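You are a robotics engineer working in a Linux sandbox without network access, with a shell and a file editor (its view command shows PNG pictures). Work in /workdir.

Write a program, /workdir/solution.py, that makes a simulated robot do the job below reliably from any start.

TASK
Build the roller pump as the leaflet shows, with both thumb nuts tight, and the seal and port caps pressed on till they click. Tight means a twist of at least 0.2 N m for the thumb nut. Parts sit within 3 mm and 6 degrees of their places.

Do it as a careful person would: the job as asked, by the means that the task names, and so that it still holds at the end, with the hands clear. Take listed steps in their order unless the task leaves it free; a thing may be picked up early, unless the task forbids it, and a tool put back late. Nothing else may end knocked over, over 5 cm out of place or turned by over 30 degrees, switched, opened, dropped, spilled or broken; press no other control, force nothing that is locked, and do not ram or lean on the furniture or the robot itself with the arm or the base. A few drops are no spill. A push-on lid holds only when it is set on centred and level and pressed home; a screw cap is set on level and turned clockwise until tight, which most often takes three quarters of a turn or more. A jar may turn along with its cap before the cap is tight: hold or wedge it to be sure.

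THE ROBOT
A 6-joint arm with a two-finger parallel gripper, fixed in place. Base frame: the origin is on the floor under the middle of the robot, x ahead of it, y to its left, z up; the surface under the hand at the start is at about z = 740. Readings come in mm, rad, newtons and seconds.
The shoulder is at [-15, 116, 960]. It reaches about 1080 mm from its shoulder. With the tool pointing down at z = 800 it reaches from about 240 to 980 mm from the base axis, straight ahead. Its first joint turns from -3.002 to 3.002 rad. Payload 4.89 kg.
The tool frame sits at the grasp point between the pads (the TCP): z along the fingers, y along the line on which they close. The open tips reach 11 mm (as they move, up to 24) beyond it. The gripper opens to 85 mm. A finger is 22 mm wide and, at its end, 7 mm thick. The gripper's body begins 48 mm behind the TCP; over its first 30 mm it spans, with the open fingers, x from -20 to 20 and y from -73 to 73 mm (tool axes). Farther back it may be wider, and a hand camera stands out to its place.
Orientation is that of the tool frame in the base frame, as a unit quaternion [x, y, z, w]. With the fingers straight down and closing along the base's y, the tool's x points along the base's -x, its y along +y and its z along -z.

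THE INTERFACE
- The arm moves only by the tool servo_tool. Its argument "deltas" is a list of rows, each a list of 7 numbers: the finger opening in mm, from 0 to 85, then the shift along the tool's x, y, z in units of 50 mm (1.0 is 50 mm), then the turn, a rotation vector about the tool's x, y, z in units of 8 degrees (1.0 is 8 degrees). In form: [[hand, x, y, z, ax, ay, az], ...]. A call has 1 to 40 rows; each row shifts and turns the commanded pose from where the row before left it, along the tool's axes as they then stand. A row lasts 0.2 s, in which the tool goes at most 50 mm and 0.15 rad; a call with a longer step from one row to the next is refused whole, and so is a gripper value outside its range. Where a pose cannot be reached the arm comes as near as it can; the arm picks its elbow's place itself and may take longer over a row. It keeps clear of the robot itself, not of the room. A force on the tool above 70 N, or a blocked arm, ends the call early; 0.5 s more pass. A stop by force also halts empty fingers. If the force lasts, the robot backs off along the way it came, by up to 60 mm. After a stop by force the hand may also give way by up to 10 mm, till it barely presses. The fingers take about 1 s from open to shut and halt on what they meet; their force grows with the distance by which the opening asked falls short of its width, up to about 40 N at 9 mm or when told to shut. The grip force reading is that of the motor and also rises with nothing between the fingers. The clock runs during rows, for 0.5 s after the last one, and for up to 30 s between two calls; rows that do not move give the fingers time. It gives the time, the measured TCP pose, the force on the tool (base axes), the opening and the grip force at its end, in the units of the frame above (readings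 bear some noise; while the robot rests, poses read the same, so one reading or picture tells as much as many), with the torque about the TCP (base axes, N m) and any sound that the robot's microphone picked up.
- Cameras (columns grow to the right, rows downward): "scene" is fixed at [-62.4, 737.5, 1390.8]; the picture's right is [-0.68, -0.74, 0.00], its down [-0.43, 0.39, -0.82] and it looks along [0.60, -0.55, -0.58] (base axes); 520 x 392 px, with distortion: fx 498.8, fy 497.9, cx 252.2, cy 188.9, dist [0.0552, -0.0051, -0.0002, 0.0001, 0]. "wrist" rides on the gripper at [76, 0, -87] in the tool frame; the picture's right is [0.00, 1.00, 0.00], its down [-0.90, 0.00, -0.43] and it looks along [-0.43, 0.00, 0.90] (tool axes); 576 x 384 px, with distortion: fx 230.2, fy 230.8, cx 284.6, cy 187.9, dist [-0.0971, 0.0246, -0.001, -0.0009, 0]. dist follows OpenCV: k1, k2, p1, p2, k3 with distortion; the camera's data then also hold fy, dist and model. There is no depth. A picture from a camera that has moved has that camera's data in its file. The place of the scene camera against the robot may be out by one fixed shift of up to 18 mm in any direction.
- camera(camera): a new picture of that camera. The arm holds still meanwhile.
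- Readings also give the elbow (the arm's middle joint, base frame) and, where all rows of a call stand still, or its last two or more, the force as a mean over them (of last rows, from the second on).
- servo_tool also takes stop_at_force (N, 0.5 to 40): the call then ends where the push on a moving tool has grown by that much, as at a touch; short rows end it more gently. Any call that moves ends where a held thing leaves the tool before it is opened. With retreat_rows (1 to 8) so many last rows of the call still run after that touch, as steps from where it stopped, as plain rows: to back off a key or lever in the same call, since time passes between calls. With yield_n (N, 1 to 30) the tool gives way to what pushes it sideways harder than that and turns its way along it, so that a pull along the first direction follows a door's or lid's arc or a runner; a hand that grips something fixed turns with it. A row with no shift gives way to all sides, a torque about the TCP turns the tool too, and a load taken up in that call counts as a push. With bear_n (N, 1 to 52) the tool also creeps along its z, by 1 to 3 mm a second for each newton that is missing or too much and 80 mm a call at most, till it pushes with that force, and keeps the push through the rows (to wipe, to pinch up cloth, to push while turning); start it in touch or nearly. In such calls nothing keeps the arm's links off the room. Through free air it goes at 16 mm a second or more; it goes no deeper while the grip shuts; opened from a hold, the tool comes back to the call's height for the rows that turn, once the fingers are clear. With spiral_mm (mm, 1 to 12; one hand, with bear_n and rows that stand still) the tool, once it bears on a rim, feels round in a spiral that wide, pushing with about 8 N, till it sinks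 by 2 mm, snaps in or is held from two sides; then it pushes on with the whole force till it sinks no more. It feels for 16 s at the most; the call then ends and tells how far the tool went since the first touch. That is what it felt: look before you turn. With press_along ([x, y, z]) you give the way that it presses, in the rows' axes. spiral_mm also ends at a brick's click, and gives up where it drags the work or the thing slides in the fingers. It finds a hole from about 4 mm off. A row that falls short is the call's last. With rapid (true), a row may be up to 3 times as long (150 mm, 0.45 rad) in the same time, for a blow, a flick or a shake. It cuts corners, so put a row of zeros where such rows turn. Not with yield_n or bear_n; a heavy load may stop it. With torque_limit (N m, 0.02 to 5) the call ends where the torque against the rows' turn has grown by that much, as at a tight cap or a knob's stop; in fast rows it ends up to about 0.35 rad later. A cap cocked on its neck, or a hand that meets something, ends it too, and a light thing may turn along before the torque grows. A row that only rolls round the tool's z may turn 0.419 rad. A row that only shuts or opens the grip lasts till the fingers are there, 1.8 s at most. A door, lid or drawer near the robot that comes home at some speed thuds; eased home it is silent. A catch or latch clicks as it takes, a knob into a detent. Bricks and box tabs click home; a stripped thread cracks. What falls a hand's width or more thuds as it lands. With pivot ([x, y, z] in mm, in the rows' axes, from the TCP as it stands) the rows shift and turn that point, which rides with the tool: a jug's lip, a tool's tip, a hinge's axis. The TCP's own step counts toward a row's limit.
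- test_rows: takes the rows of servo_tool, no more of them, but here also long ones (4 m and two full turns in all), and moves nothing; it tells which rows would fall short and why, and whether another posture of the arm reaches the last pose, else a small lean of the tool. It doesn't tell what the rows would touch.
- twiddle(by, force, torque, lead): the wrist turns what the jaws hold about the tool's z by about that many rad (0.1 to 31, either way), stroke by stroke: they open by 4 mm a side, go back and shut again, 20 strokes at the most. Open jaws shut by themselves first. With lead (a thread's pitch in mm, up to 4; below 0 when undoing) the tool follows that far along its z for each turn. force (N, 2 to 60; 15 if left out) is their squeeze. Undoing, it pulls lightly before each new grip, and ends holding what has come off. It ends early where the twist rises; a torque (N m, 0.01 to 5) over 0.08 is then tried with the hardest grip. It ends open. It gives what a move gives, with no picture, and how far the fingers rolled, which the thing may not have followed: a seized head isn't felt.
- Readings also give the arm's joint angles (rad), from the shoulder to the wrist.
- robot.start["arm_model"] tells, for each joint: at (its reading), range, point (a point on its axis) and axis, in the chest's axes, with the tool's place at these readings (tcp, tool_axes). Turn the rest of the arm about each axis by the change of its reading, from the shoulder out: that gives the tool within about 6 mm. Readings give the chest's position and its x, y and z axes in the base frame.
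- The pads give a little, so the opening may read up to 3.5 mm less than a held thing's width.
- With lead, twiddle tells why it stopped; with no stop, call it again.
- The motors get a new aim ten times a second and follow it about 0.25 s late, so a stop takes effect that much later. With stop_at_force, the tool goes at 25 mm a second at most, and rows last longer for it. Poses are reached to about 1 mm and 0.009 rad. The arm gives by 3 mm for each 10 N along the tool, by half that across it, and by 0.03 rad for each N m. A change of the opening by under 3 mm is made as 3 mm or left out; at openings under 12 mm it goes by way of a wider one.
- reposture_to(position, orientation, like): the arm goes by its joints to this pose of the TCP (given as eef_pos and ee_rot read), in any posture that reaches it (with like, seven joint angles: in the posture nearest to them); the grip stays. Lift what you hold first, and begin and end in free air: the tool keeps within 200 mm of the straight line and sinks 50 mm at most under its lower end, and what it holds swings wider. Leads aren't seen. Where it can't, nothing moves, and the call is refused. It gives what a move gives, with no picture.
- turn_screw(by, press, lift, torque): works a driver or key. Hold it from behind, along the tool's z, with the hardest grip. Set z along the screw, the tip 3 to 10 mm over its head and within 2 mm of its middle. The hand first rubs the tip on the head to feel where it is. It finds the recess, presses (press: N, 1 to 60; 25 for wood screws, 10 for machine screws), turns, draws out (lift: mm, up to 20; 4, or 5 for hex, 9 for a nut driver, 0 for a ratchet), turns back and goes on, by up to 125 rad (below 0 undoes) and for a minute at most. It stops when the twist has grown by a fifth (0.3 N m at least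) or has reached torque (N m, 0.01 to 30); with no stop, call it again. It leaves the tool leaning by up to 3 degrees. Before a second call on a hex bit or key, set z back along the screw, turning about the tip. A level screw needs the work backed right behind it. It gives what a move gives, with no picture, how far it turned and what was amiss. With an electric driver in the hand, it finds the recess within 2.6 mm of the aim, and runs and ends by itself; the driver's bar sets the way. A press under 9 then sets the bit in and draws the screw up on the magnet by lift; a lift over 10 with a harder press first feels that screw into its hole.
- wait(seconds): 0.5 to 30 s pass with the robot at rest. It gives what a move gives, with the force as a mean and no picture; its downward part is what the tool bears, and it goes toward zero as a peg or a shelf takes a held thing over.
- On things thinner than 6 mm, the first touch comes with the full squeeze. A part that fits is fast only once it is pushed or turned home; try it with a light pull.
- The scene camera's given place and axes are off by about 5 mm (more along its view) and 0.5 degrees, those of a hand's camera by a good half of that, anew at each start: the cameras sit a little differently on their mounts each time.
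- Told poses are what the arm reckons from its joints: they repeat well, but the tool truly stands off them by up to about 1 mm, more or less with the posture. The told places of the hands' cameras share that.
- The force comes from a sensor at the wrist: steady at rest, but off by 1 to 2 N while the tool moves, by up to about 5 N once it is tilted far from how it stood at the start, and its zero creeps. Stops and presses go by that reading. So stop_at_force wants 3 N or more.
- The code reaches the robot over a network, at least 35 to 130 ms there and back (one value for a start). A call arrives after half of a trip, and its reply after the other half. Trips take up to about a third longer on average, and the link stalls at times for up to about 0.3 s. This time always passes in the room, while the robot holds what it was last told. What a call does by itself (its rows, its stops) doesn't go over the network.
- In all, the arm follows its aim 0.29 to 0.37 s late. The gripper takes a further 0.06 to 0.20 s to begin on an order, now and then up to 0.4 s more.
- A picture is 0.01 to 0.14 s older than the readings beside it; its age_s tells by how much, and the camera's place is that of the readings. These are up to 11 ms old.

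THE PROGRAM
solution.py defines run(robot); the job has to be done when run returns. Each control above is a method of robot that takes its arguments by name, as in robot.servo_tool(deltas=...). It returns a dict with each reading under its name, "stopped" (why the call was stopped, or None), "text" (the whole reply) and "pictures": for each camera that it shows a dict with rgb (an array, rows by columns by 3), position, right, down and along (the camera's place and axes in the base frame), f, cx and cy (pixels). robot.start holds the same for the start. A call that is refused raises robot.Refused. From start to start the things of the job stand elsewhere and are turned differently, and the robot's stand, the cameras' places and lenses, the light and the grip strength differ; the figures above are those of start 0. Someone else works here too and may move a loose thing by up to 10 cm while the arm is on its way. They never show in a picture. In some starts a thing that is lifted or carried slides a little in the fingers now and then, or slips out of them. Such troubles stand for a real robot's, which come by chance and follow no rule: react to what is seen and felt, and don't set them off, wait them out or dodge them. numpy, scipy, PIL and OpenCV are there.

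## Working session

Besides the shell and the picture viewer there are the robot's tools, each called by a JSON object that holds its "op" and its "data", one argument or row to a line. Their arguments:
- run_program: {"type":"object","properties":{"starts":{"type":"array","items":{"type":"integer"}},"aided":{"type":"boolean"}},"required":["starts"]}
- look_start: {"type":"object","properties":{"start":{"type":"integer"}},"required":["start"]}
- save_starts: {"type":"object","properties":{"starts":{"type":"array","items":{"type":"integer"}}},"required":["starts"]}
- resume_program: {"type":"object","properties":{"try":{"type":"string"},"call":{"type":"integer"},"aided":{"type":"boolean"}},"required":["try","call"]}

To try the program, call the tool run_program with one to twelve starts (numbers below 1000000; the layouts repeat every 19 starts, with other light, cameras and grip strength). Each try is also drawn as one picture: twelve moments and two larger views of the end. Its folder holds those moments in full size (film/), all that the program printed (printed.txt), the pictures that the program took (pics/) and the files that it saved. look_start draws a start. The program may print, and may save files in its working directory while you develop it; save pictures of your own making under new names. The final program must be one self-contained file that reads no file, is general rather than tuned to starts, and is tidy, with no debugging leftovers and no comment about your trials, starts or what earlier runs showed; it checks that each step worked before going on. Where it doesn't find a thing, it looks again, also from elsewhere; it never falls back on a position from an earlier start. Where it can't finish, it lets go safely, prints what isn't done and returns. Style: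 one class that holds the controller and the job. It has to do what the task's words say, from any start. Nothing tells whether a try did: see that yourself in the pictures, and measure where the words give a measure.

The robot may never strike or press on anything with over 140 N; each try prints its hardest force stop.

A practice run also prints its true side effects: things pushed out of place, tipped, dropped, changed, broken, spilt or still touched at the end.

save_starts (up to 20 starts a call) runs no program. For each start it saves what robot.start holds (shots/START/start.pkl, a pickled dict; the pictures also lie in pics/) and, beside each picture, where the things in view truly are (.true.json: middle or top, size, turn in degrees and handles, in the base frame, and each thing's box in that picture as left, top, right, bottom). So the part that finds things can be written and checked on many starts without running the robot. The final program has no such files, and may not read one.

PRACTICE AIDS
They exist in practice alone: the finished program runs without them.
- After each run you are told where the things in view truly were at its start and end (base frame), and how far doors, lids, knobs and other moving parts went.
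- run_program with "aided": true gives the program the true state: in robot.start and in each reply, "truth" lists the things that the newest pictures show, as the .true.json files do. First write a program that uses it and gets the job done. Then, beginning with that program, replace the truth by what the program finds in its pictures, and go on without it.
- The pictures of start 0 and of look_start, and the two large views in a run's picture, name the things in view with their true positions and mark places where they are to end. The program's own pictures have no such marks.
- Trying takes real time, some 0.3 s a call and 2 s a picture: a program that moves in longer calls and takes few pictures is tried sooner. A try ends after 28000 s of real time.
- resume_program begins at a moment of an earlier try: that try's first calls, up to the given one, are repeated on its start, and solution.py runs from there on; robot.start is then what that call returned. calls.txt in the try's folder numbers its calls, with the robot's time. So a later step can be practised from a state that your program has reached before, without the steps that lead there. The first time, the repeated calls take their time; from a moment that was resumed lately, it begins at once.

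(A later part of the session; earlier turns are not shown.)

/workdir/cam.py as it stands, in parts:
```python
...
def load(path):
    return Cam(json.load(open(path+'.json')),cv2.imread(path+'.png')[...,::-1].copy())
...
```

View /workdir/v/a.png

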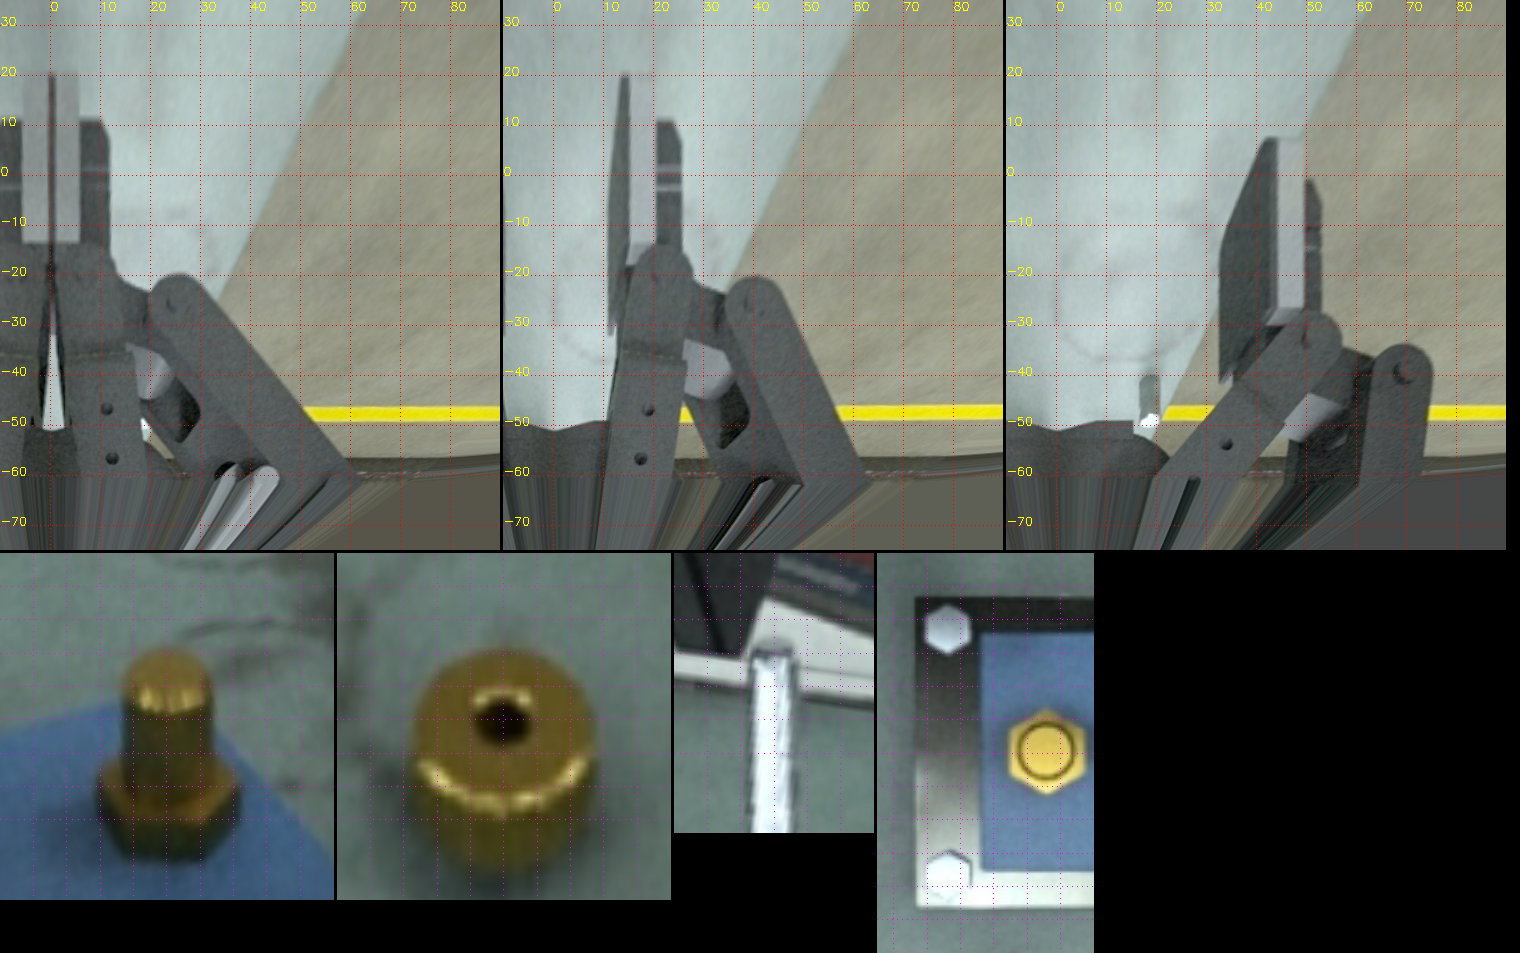

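```bash
cd /workdir && ls && cat lib.py lookp.py t1.py
```

```text
cal0.npy
cam.py
data.py
fit.py
lib.py
lookp.py
m1.py
m2.py
m3.py
m4.py
m5.py
pics
runs
shots
show_truth.py
solution.py
start0
t1.py
truth.pkl
v
import numpy as np, cv2, pickle
from scipy.spatial.transform import Rotation as Rot
np.set_printoptions(precision=2,suppress=True,linewidth=200)
DOWN=np.diag([-1.0,1.0,-1.0])
def rz(a):
    c,s=np.cos(a),np.sin(a); return np.array([[c,-s,0],[s,c,0],[0,0,1.]])
def wrap(a): return (a+np.pi)%(2*np.pi)-np.pi
def down(yaw,lean=(0,0)):
    return Rot.from_rotvec([lean[0],lean[1],0]).as_matrix()@rz(yaw)@DOWN
def pan(p,R):
    W=np.asarray(p)-242*R[:,2]-[60,0,0]
    return np.arctan2(W[1],W[0])-np.arcsin(min(1,134/np.hypot(W[0],W[1])))
def split(p,R):
    z=R[:,2]; ax=np.cross([0,0,-1.],z); n=np.linalg.norm(ax)
    lean=ax/n*np.arctan2(n,-z[2]) if n>1e-9 else np.zeros(3)
    U=Rot.from_rotvec(-lean).as_matrix()@R@DOWN
    q=pan(p,R)
    return np.array([q+wrap(np.arctan2(U[1,0],U[0,0])-q),lean[0],lean[1]])
class Arm:
    def __init__(s, robot):
        s.r = robot; s.last = robot.start
        s.p = np.array(robot.start['eef_pos'], float); s.R = Rot.from_quat(robot.start['ee_rot']).as_matrix()
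        s.hand = 85.0
    def rows(s,p,R,step=45.,turn=0.14):
        p=np.array(p,float); a,b=split(s.p,s.R),split(p,R)
        n=int(max(1,np.ceil(np.linalg.norm(p-s.p)/step),np.ceil((abs(b[0]-a[0])+np.linalg.norm(b[1:]-a[1:]))/turn)))
        out=[]; p0=s.p.copy()
        for i in range(1,n+1):
            t=i/n; e=a+(b-a)*t; Rn=down(e[0],e[1:]); pn=p0+(p-p0)*t
            out.append([s.hand,*(s.R.T@(pn-s.p)/50),*(Rot.from_matrix(s.R.T@Rn).as_rotvec()/np.radians(8))])
            s.p,s.R=pn,Rn
        return out
    def move(s, p, R=None, hand=None, step=45., still=1, **kw):
        if hand is not None: s.hand = hand
        R = s.R if R is None else R
        rows = s.rows(p, R, step) + [[s.hand, 0, 0, 0, 0, 0, 0]] * still
        for i in range(0, len(rows), 40):
            s.last = s.r.servo_tool(deltas=[[float(x) for x in r] for r in rows[i:i + 40]], **kw)
            if s.last['stopped']: print('STOP', s.last['stopped']); break
        if s.last['stopped'] or np.linalg.norm(s.p-s.last['eef_pos'])>3:
            print('resync',s.p,s.last['eef_pos'])
            s.p = np.array(s.last['eef_pos'], float); s.R = Rot.from_quat(s.last['ee_rot']).as_matrix()
        return s.last
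    def pic(s, cam='wrist'):
        return s.r.camera(camera=cam)
def look_pose(target, along, dist, right=(0,1,0)):
    a=np.array(along,float); a/=np.linalg.norm(a)
    r=np.array(right,float); r-=a*(r@a); r/=np.linalg.norm(r)
    d=np.cross(a,r)
    Rc=np.c_[r,d,a]
    Ct=np.c_[[0,1,0],[-0.9024,0,-0.4311],[-0.4311,0,0.9024]]
    R=Rc@Ct.T
    u,_,vt=np.linalg.svd(R); R=u@vt
    c=np.array(target)-a*dist
    return c-R@np.array([76,0,-87.]),R
def blue_points(r):
    d=r['pictures']['wrist']; im=d['rgb'].astype(float)
    m=(im[...,2]>1.35*im[...,0]+8)&(im[...,2]>1.12*im[...,1])
    v,u=np.nonzero(m)
    if len(u)==0: return np.zeros((0,2))
    K=np.array([[d['f'],0,d['cx']],[0,d['fy'],d['cy']],[0,0,1.]])
    n=cv2.undistortPoints(np.c_[u,v].astype(float).reshape(-1,1,2),K,np.array(d['dist'])).reshape(-1,2)
    ray=np.c_[n,np.ones(len(n))]@np.array([d['right'],d['down'],d['along']])
    P=d['position']+ray*((770-d['position'][2])/ray[:,2])[:,None]
    P=P[(ray[:,2]<0)&(P[:,0]>520)&(P[:,0]<880)&(abs(P[:,1]-180)<300)]
    return P[:,:2]
def run(robot):
    A=Arm(robot); log=[]
    def snap(tag):
        r=A.pic(); log.append(dict(tag=tag,truth=r.get('truth'),**{k:A.last[k] for k in ('eef_pos','ee_rot','opening','joint angles')},cam=r['pictures']['wrist'])); return r
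    A.hand=0; P=[]
    for x,y in ((520,480),(520,140),(520,-220),(740,-220),(740,120),(700,440)):
        A.move([x,y,1040],down(0)); P.append(blue_points(snap('high')))
    P=np.vstack(P); b=np.median(P,0); print('body',b)
    for i,dx in enumerate((-170,-10,150)):
        for dy in list(range(450,-601,-175))[::1 if i%2==0 else -1]:
            p=np.array([b[0]+dx,b[1]+dy,900]); rho=np.hypot(p[0]-60,p[1])
            if rho>880: p[:2]=[60,0]+(p[:2]-[60,0])*880/rho
            A.move(p,down(0)); snap('low')
    A.move([b[0],b[1],900],down(0))
    for yaw,z in ((-1.6,900),(-0.8,960),(0,900),(0.8,960),(1.6,900)):
        R=down(yaw); A.move(np.array([b[0],b[1],z])-R@[25,0,0],R); snap('cal')
    for al in ([0,0,-1],[0.7,0,-0.7]):
        A.move(*look_pose([b[0],b[1],778],al,240)); snap('cal')
    pickle.dump(log,open('log.pkl','wb'))
```

```bash
cd /workdir && cat fit.py data.py m1.py && cat cam.py
```

```text
import numpy as np, cv2, json, glob, pickle
from types import SimpleNamespace as NS
from scipy.spatial.transform import Rotation as Rot
np.set_printoptions(precision=2,suppress=True,linewidth=200)
def rz(a):
    c,s=np.cos(a),np.sin(a); return np.array([[c,-s,0],[s,c,0],[0,0,1.]])
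def make_view(d):
    u,_,vt=np.linalg.svd(np.array([d['right'],d['down'],d['along']],float))
    img=np.asarray(d['rgb'],np.float32)
    return NS(c0=np.array(d['position'],float),M0=u@vt,c=np.array(d['position'],float),M=u@vt,f=np.array([d['f'],d['fy']]),o=np.array([d['cx'],d['cy']]),dist=np.array(d['dist'],float),
              rgb=np.asarray(d['rgb']),img=cv2.GaussianBlur(img,(0,0),0.6))
def loadv(path):
    d=json.load(open(path[:-4]+'.json')); d['rgb']=cv2.imread(path)[...,::-1].copy(); return make_view(d)
def mount(v,e):
    v.c=v.c0+e[:3]@v.M0; v.M=Rot.from_rotvec(e[3:6]/200).as_matrix()@v.M0
def project(v,P):
    q=(P-v.c)@v.M.T; z=np.maximum(q[...,2],1e-3); x=q[...,0]/z; y=q[...,1]/z; r2=np.minimum(x*x+y*y,4); k1,k2,p1,p2,k3=v.dist
    g=1+r2*(k1+r2*(k2+r2*k3))
    return np.stack([x*g+2*p1*x*y+p2*(r2+2*x*x),y*g+p1*(r2+2*y*y)+2*p2*x*y],-1)*v.f+v.o
def sample(img,uv):
    uv=uv.astype(np.float32)
    return cv2.remap(img,uv[...,0],uv[...,1],cv2.INTER_LINEAR,borderMode=cv2.BORDER_REPLICATE)
def circle(x,y,z,r,n=None):
    n=n or 32; a=np.arange(n)*2*np.pi/n
    return np.c_[x+r*np.cos(a),y+r*np.sin(a),np.full(n,z)],np.c_[-np.sin(a),np.cos(a),np.zeros(n)]
def line(a,b,n):
    a,b=np.array(a,float),np.array(b,float); t=(np.arange(n)+.5)[:,None]/n
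    return a+(b-a)*t,np.tile((b-a)/np.linalg.norm(b-a),(n,1))
def rect(l,w,z):
    c=[(l/2,w/2,z),(-l/2,w/2,z),(-l/2,-w/2,z),(l/2,-w/2,z)]
    return [line(c[i],c[(i+1)%4],(36,16)[i%2]) for i in range(4)]
def join(parts): return np.vstack([p[0] for p in parts]),np.vstack([p[1] for p in parts])
def edges(v,P,T,reach):
    uv=project(v,P); t=project(v,P+0.1*T)-uv; t/=np.linalg.norm(t,axis=1,keepdims=True)+1e-9; n=np.c_[t[:,1],-t[:,0]]
    s=np.arange(-reach-1,reach+1.01,0.25)
    base=uv[:,None]+s[None,:,None]*n[:,None]
    prof=sum(sample(v.img,base+k*t[:,None]) for k in (-0.7,0,0.7))/3
    g=np.linalg.norm(prof[:,4:]-prof[:,:-4],axis=2); s=s[2:-2]
    peak=np.zeros_like(g); peak[:,1:-1]=g[:,1:-1]*((g[:,1:-1]>=g[:,2:])&(g[:,1:-1]>=g[:,:-2]))
    i=np.clip((peak*np.exp(-0.5*(s/reach)**2)).argmax(1),2,len(s)-3); k=np.arange(len(P))
    a,b,c=g[k,i-2],g[k,i],g[k,i+2]
    d=s[i]+0.5*np.clip(0.5*(a-c)/np.minimum(a-2*b+c,-1e-6),-1,1)
    ok=(uv[:,0]>4)&(uv[:,0]<571)&(uv[:,1]>4)&(uv[:,1]<379)&((uv[:,1]<205)|(getattr(v,'open',False)&(abs(uv[:,0]-285)<70)&(uv[:,1]<325)))
    w=np.clip(peak[k,i]/15,0,1)*ok
    return uv+d[:,None]*n,n,w
def fit(views,model,x,reaches=(6,4,2.5,1.5,1.5),prior=None,setup=None):
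    x=np.array(x,float); x0=x.copy(); prior=np.zeros(len(x)) if prior is None else np.array(prior,float)
    for reach in reaches:
        if setup: setup(x)
        P,T=model(x); E=[edges(v,P,T,reach) for v in views]
        def res(x):
            if setup: setup(x)
            P,_=model(x); return np.concatenate([((project(v,P)-e[0])*e[1]).sum(1) for v,e in zip(views,E)])
        w0=np.concatenate([e[2] for e in E]); r=res(x)
        J=np.array([(res(x+0.01*d)-r)/0.01 for d in np.eye(len(x))]).T; dx=np.zeros(len(x))
        for _ in range(6):
            w=w0/(1+((r+J@dx)/(0.25*reach))**2)
            dx=-np.linalg.solve(J.T@(w[:,None]*J)+np.diag(prior+1e-6),J.T@(w*r)+prior*(x-x0))
        x=x+dx
    r=res(x); good=(w0>0.5)&(abs(r)<1)
    return x,NS(rms=np.sqrt((r[good]**2).mean()),n=good.sum(),tot=(w0>0).sum(),sd=0.3*np.sqrt(np.diag(np.linalg.inv(J.T@(w[:,None]*J)+np.diag(prior+1e-6)))))
def place(m,x,y,z,yaw): R=rz(yaw); return m[0]@R.T+[x,y,z],m[1]@R.T
def draw(v,P,k=4,pad=15):
    uv=project(v,P); lo=np.clip(uv.min(0)-pad,0,[570,378]).astype(int); hi=np.clip(uv.max(0)+pad,lo+4,[576,384]).astype(int)
    im=cv2.resize(v.rgb[lo[1]:hi[1],lo[0]:hi[0]],None,fx=k,fy=k,interpolation=cv2.INTER_CUBIC)
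    for p in (uv-lo+.5)*k-.5: cv2.circle(im,(int(p[0]*16),int(p[1]*16)),16,(255,0,255),-1,cv2.LINE_AA,4)
    return im
def sheet(ims,path,W=1500):
    x=y=h=0; out=np.zeros((4000,W,3),np.uint8)
    for im in ims:
        im=im[:,:W]
        if x+im.shape[1]>W: x=0;y+=h+3;h=0
        out[y:y+im.shape[0],x:x+im.shape[1]]=im; x+=im.shape[1]+3; h=max(h,im.shape[0])
    cv2.imwrite(path,out[:y+h,:,::-1])
from fit import *
def logs(s):
    f=sorted(glob.glob(f'runs/00[789]_start{s}/log.pkl'))[0]; return pickle.load(open(f,'rb'))
def truth(s):
    T={}
    L=logs(s)
    ts=[t for l in L for t in (l['truth'] or [])]+[t for c in ('scene','wrist') for t in json.load(open(f'shots/{s}/pics/000_{c}.true.json'))['things']]
    for t in ts: T[(t['name'],tuple(t['centre']))]=t
    return list(T.values())
from fit import *
L=pickle.load(open('runs/007_start0/log.pkl','rb'))
V=[make_view(l['cam']) for l in L if l['tag']=='cal']
V5=[loadv(f'runs/005_start0/pics/{n}_wrist.png') for n in '090 096 099 101 103 106 108 111 113 115 118 120 122 125 127'.split()]
for v in V5: v.open=True
def body(x,d=(200,63,10.3,33,19,4.3)):
    return place(join(rect(d[0],d[1],0)+[circle(0,0,0,d[2]),circle(d[3],-d[4],0,d[5]),circle(-d[3],-d[4],0,d[5])]),x[0],x[1],x[2],x[3]/100)
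def run(V,x,free=False,intr=False):
    def setup(x):
        for v in V:
            mount(v,x[4:10])
            if intr: v.f=np.array([230.2,230.8])+x[16]; v.o=np.array([284.6,187.9])+x[17:19]; v.dist[0]=-0.0971+x[19]/100
    return fit(V,(lambda x:body(x,x[10:16])) if free else body,x,setup=setup,reaches=(8,6,4,2.5,1.5,1.5,1.5))
x,q=fit(V,body,[660,240,778,-157],reaches=(10,8,6,4)); print(x,q)
x,q=run(V,[*x,0,0,0,0,0,0]); print(x,q)
d=[200,63,10.3,33,19,4.3]
for W in (V,V5,V+V5):
    y,q=run(W,[*x,*d],True); print(y,q.rms,q.n,q.tot,'\n',q.sd)
y,q=run(V+V5,[*y,0,0,0,0],True,True); print(y,q.rms,q.n,q.tot,'\n',q.sd)
for v in V+V5:
    z,q=fit([v],lambda x:body([x[0],x[1],y[2],x[2]],y[10:16]),y[[0,1,3]],reaches=(2.5,1.5,1.5)); print(z-y[[0,1,3]],round(q.rms,2),end=' | ')
print()
for v in V+V5: v.f=np.array([230.2,230.8]); v.o=np.array([284.6,187.9]); v.dist[0]=-0.0971
y,q=run(V+V5,y[:16],True); print(y); np.save('cal0.npy',y)
B=y[:4]
def part(name,f,x,W=V+V5,**k):
    x,q=fit(W,lambda x:place(f(x),B[0],B[1],B[2],B[3]/100),x,**k); print(name,x,round(q.rms,2),q.n,q.tot); return x
for sx in (1,-1):
    part('stud',lambda x:circle(*x),[44*sx,0,57,3.5],reaches=(8,6,4,2.5,1.5,1.5))
    part('port',lambda x:circle(*x),[84*sx,0,22,6],reaches=(8,6,4,2.5,1.5,1.5))
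part('base',lambda x:join(rect(*x)),[244,94,-30])
sheet([draw(v,body(y,y[10:16])[0],3) for v in (V[2],V[6],V5[9])],'v/a.png')
import json, cv2, numpy as np
class Cam:
    def __init__(s, d, rgb=None):
        s.c=np.array(d['position'],float); M=np.array([d['right'],d['down'],d['along']],float)
        u,_,vt=np.linalg.svd(M); s.M=u@vt
        s.K=np.array([[d['f'],0,d['cx']],[0,d['fy'],d['cy']],[0,0,1.]]); s.dist=np.array(d['dist'],float)
        s.rgb=rgb if rgb is not None else d.get('rgb')
    def proj(s,P):
        P=np.asarray(P,float); q=(P-s.c)@s.M.T
        x=q[...,0]/q[...,2]; y=q[...,1]/q[...,2]; r2=x*x+y*y; k1,k2,p1,p2,k3=s.dist
        f=1+k1*r2+k2*r2*r2+k3*r2**3
        xd=x*f+2*p1*x*y+p2*(r2+2*x*x); yd=y*f+p1*(r2+2*y*y)+2*p2*x*y
        return np.stack([xd*s.K[0,0]+s.K[0,2],yd*s.K[1,1]+s.K[1,2]],-1)
    def ray(s,uv):
        uv=np.asarray(uv,float); n=cv2.undistortPointsIter(uv.reshape(-1,1,2),s.K,s.dist,None,None,(3,50,1e-9)).reshape(-1,2)
        d=np.c_[n,np.ones(len(n))]@s.M
        return (d/np.linalg.norm(d,axis=1,keepdims=True)).reshape(uv.shape[:-1]+(3,))
    def hit(s,uv,z):
        d=s.ray(uv); return s.c+d*((z-s.c[2])/d[...,2])[...,None]
    def ortho(s,cx,cy,z,w,h,res,yaw=0):
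        u=(np.arange(int(w/res))-(w/res-1)/2)*res; v=(np.arange(int(h/res))-(h/res-1)/2)*res
        U,V=np.meshgrid(u,v); c,sn=np.cos(yaw),np.sin(yaw)
        P=np.stack([cx+c*U+sn*V,cy+sn*U-c*V,np.full_like(U,z)],-1)
        uv=s.proj(P).astype(np.float32)
        return cv2.remap(s.rgb,uv[...,0],uv[...,1],cv2.INTER_CUBIC)
def load(path):
    return Cam(json.load(open(path+'.json')),cv2.imread(path+'.png')[...,::-1].copy())
def tri(cams,uvs):
    A=np.zeros((3,3)); b=np.zeros(3)
    for c,uv in zip(cams,uvs):
        d=c.ray(np.array(uv,float)); M=np.eye(3)-np.outer(d,d); A+=M; b+=M@c.c
    return np.linalg.solve(A,b)
def save(path,im): cv2.imwrite(path,np.ascontiguousarray(im[...,::-1]))
```

View /workdir/start0/pics/000_scene.png

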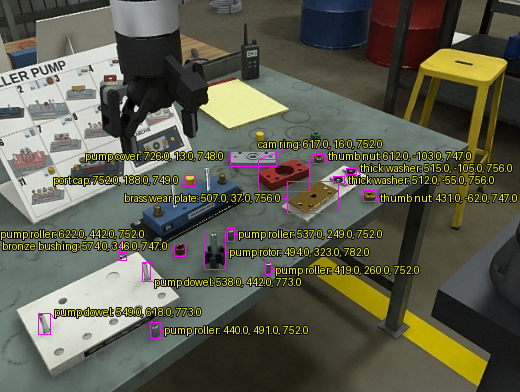

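```bash
cd /workdir && ls v runs pics | head -100 && cat m4.py && python3 -c "
import pickle
T=pickle.load(open('truth.pkl','rb'))
for t in T[0]: print(t)
"
```

```text
pics:

runs:
002_start0
003_start0
004_start0
005_start0
006_start0
006_start1
006_start2
006_start3
006_start4
006_start5
006_start6
006_start7
006_start8
006_start9
007_start0
008_start1
008_start2
008_start3
008_start4
008_start5
008_start6
008_start7
008_start8
008_start9
009_start10
009_start11
009_start12
009_start13
009_start14
009_start15
009_start16
009_start17
009_start18

v:
a.png
b.png
body.png
l003.png
l006.png
l008.png
leaf0.png
leaf1.png
leaf2.png
p1.png
p2.png
p3.png
scene_0.png
scene_12.png
scene_18.png
scene_6.png
wrist_0.png
wrist_12.png
wrist_18.png
wrist_6.png
from data import *
import sys
def mosaic(s,res=1.6):
    V=[make_view(l['cam']) for l in logs(s) if l['tag']=='low']
    X,Y=np.meshgrid(np.arange(1150,350,-res),np.arange(750,-560,-res),indexing='ij'); P=np.stack([X,Y,X*0+752],-1)
    best=np.full(X.shape,1e9); out=np.zeros(X.shape+(3,),np.uint8)
    for v in V:
        uv=project(v,P); ok=(uv[...,0]>2)&(uv[...,0]<573)&(uv[...,1]>2)&((uv[...,1]<205)|((uv[...,1]<255)&(abs(uv[...,0]-285)>25)))&((P-v.c)@v.M[2]>50)
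        d=np.where(ok,np.linalg.norm(P-v.c,axis=2),1e9); m=d<best; best[m]=d[m]; out[m]=sample(v.rgb,uv)[m]
    cv2.putText(out,str(s),(5,25),0,0.8,(255,255,0),2)
    return out
sheet([mosaic(int(s)) for s in sys.argv[1:]],'v/a.png',1650)
{'name': 'bronze bushing', 'centre': [574.0, 346.0, 747.0], 'size': [20.0, 20.0, 14.0], 'yaw': -155.0, 'tilt': 0, 'foot_top_z': [740.0, 754.0], 'box': [239, 180, 251, 192]}
{'name': 'pump dowel', 'centre': [549.0, 618.0, 773.0], 'size': [8.0, 8.0, 50.0], 'yaw': -94.0, 'tilt': 0, 'foot_top_z': [748.0, 798.0], 'box': [386, 174, 400, 187]}
{'name': 'pump dowel', 'centre': [538.0, 442.0, 773.0], 'size': [8.0, 8.0, 50.0], 'yaw': -94.0, 'tilt': 0, 'foot_top_z': [748.0, 798.0], 'box': [293, 168, 299, 181]}
{'name': 'pump rotor', 'centre': [494.0, 323.0, 782.0], 'size': [39.0, 40.0, 84.0], 'yaw': 94.0, 'tilt': 0, 'foot_top_z': [740.0, 824.0], 'box': [212, 135, 238, 163]}
{'name': 'pump roller', 'centre': [440.0, 491.0, 752.0], 'size': [12.0, 12.0, 24.0], 'yaw': -131.0, 'tilt': 0, 'foot_top_z': [740.0, 764.0], 'box': [321, 109, 330, 118]}
{'name': 'pump roller', 'centre': [419.0, 260.0, 752.0], 'size': [12.0, 12.0, 24.0], 'yaw': -16.0, 'tilt': 0, 'foot_top_z': [740.0, 764.0], 'box': [180, 98, 192, 107]}
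{'name': 'pump roller', 'centre': [622.0, 442.0, 752.0], 'size': [12.0, 12.0, 24.0], 'yaw': 127.0, 'tilt': 0, 'foot_top_z': [740.0, 764.0], 'box': [291, 206, 297, 213]}
{'name': 'pump roller', 'centre': [537.0, 249.0, 752.0], 'size': [12.0, 12.0, 24.0], 'yaw': 115.0, 'tilt': 0, 'foot_top_z': [740.0, 764.0], 'box': [186, 164, 196, 174]}
{'name': 'brass wear plate', 'centre': [507.0, 37.0, 756.0], 'size': [110.0, 55.0, 4.0], 'yaw': -87.0, 'tilt': 0, 'foot_top_z': [754.0, 758.0], 'box': [48, 138, 113, 172]}
{'name': 'cam ring', 'centre': [617.0, 16.0, 752.0], 'size': [110.0, 55.0, 24.0], 'yaw': -99.0, 'tilt': 0, 'foot_top_z': [740.0, 764.0], 'box': [60, 188, 123, 224]}
{'name': 'pump cover', 'centre': [726.0, 13.0, 748.0], 'size': [110.0, 55.0, 16.0], 'yaw': 47.0, 'tilt': 0, 'foot_top_z': [740.0, 756.0], 'box': [83, 223, 138, 265]}
{'name': 'thick washer', 'centre': [512.0, -55.0, 756.0], 'size': [22.0, 22.0, 4.0], 'yaw': -87.0, 'tilt': 0, 'foot_top_z': [754.0, 758.0], 'box': [32, 153, 45, 165]}
{'name': 'thick washer', 'centre': [515.0, -105.0, 756.0], 'size': [22.0, 22.0, 4.0], 'yaw': -87.0, 'tilt': 0, 'foot_top_z': [754.0, 758.0], 'box': [9, 155, 22, 166]}
{'name': 'thumb nut', 'centre': [431.0, -62.0, 747.0], 'size': [27.0, 27.0, 15.0], 'yaw': 146.0, 'tilt': 0, 'foot_top_z': [740.0, 755.0], 'box': [6, 107, 28, 124]}
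{'name': 'port cap', 'centre': [752.0, 188.0, 749.0], 'size': [20.0, 20.0, 18.0], 'yaw': 123.0, 'tilt': 0, 'foot_top_z': [740.0, 758.0]}
{'name': 'thumb nut', 'centre': [612.0, -103.0, 747.0], 'size': [27.0, 27.0, 15.0], 'yaw': 100.0, 'tilt': 0, 'foot_top_z': [740.0, 755.0], 'box': [34, 196, 50, 209]}
{'name': 'pump roller', 'centre': [700.0, 292.0, 760.0], 'size': [12.0, 12.0, 24.0], 'yaw': 7.0, 'tilt': 0, 'foot_top_z': [748.0, 772.0]}
```

View /workdir/v/leaf0.png

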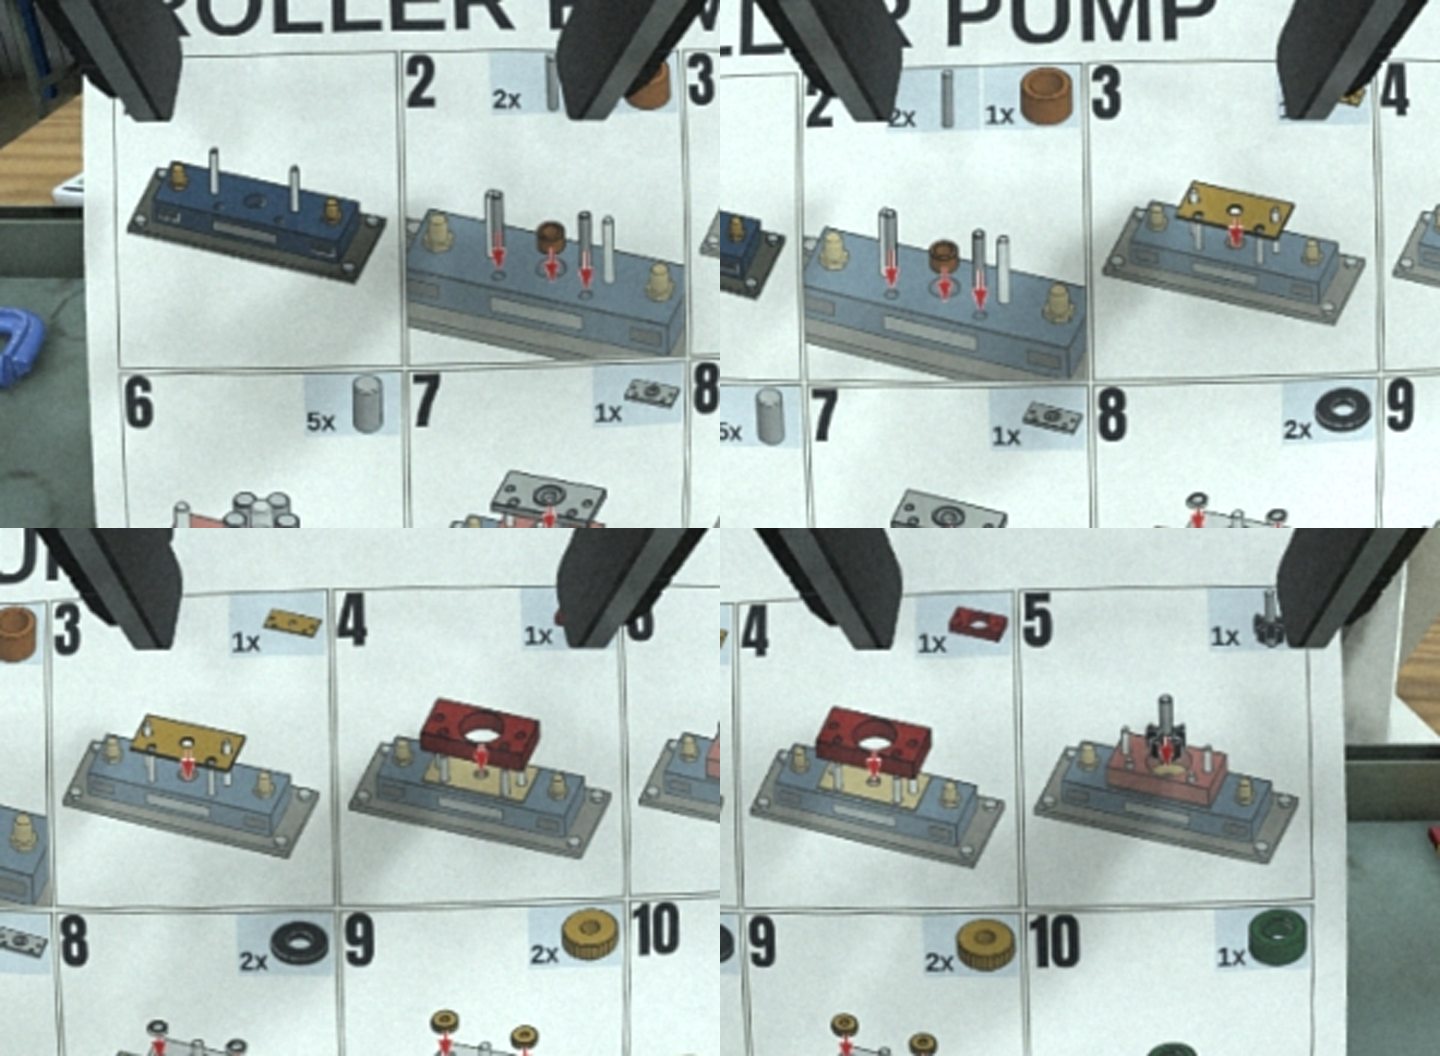

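```bash
cd /workdir && python3 m4.py 0 1 2 && echo ok
```

```text
ok
```

View /workdir/v/a.png

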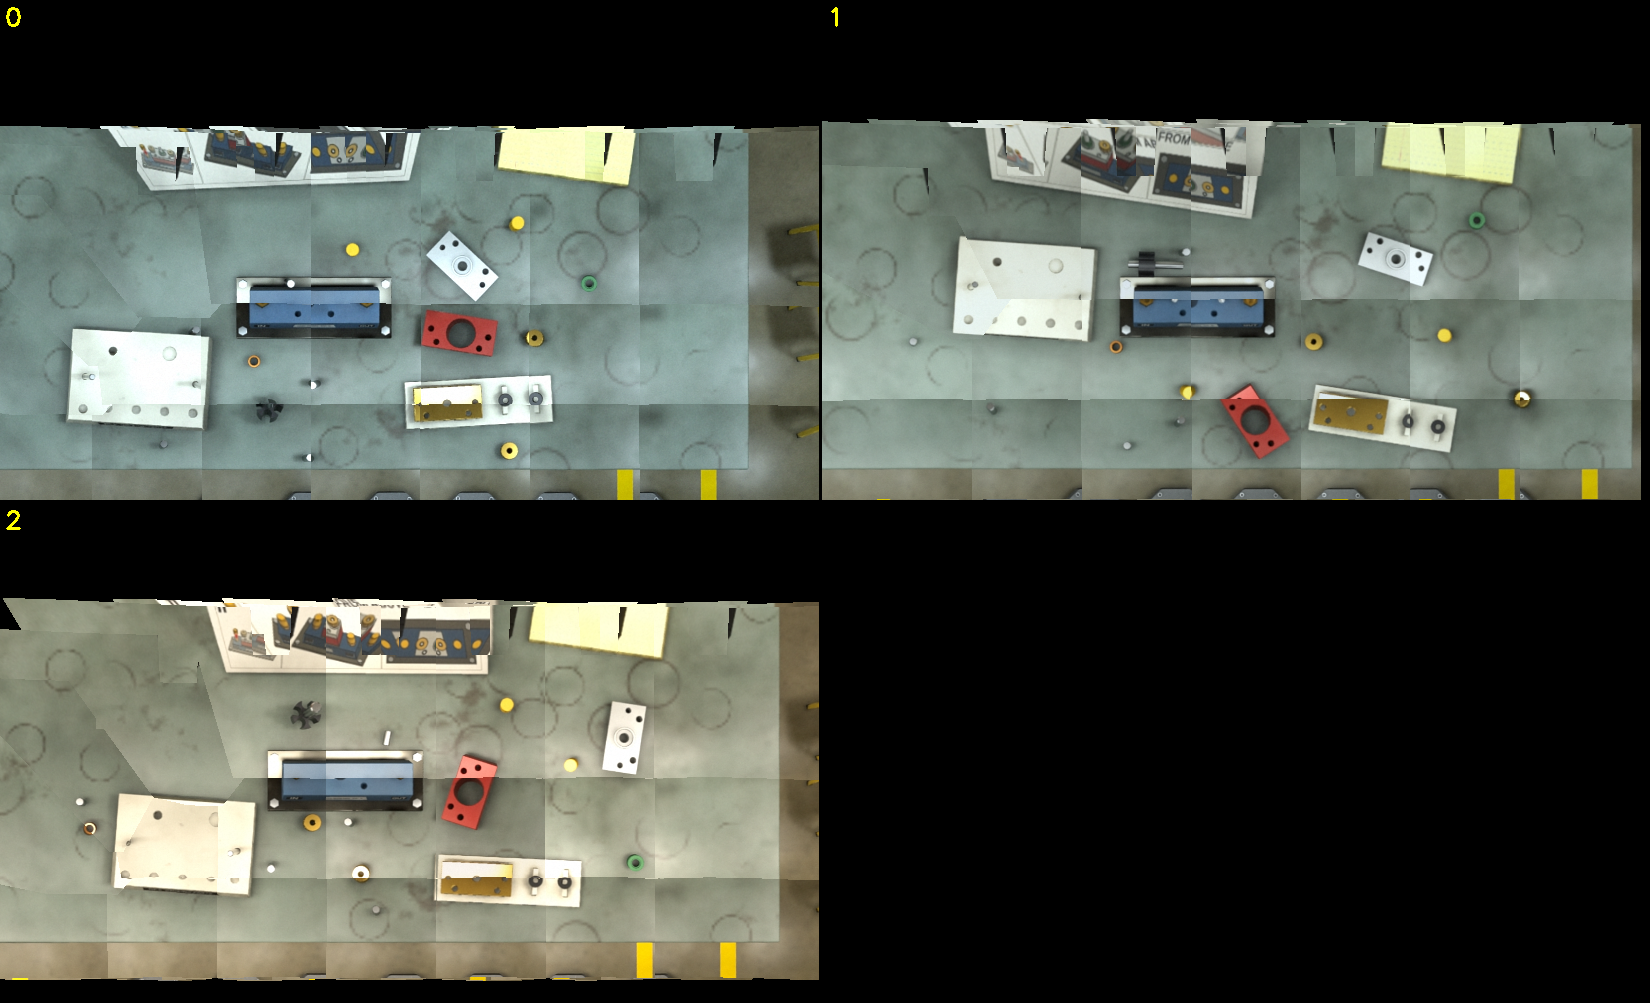

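```bash
cd /workdir && python3 -c "
import numpy as np
np.set_printoptions(precision=3,suppress=True)
print(np.load('cal0.npy'))
import pickle
T=pickle.load(open('truth.pkl','rb'))
print(sorted(set(t['foot_top_z'][0] for s in range(19) for t in T[s])))
"; cat runs/005_start0/calls.txt | head -5; ls runs/007_start0; sed -n 1,200p runs/007_start0/printed.txt | head
```

```text
[ 660.478  250.21   777.941 -156.947    1.882    1.892    0.28    -0.092
    0.129   -0.37   203.744   63.547   10.603   33.069   19.076    4.456]
[738.0, 739.0, 740.0, 748.0, 752.0, 754.0]
1 3.0 s servo_tool
2 4.1 s wait
3 5.2 s wait
4 6.2 s wait
5 8.1 s servo_tool
calls.txt
film
film.png
log.pkl
pics
printed.txt
solution.py
body [655.6  241.13]
```

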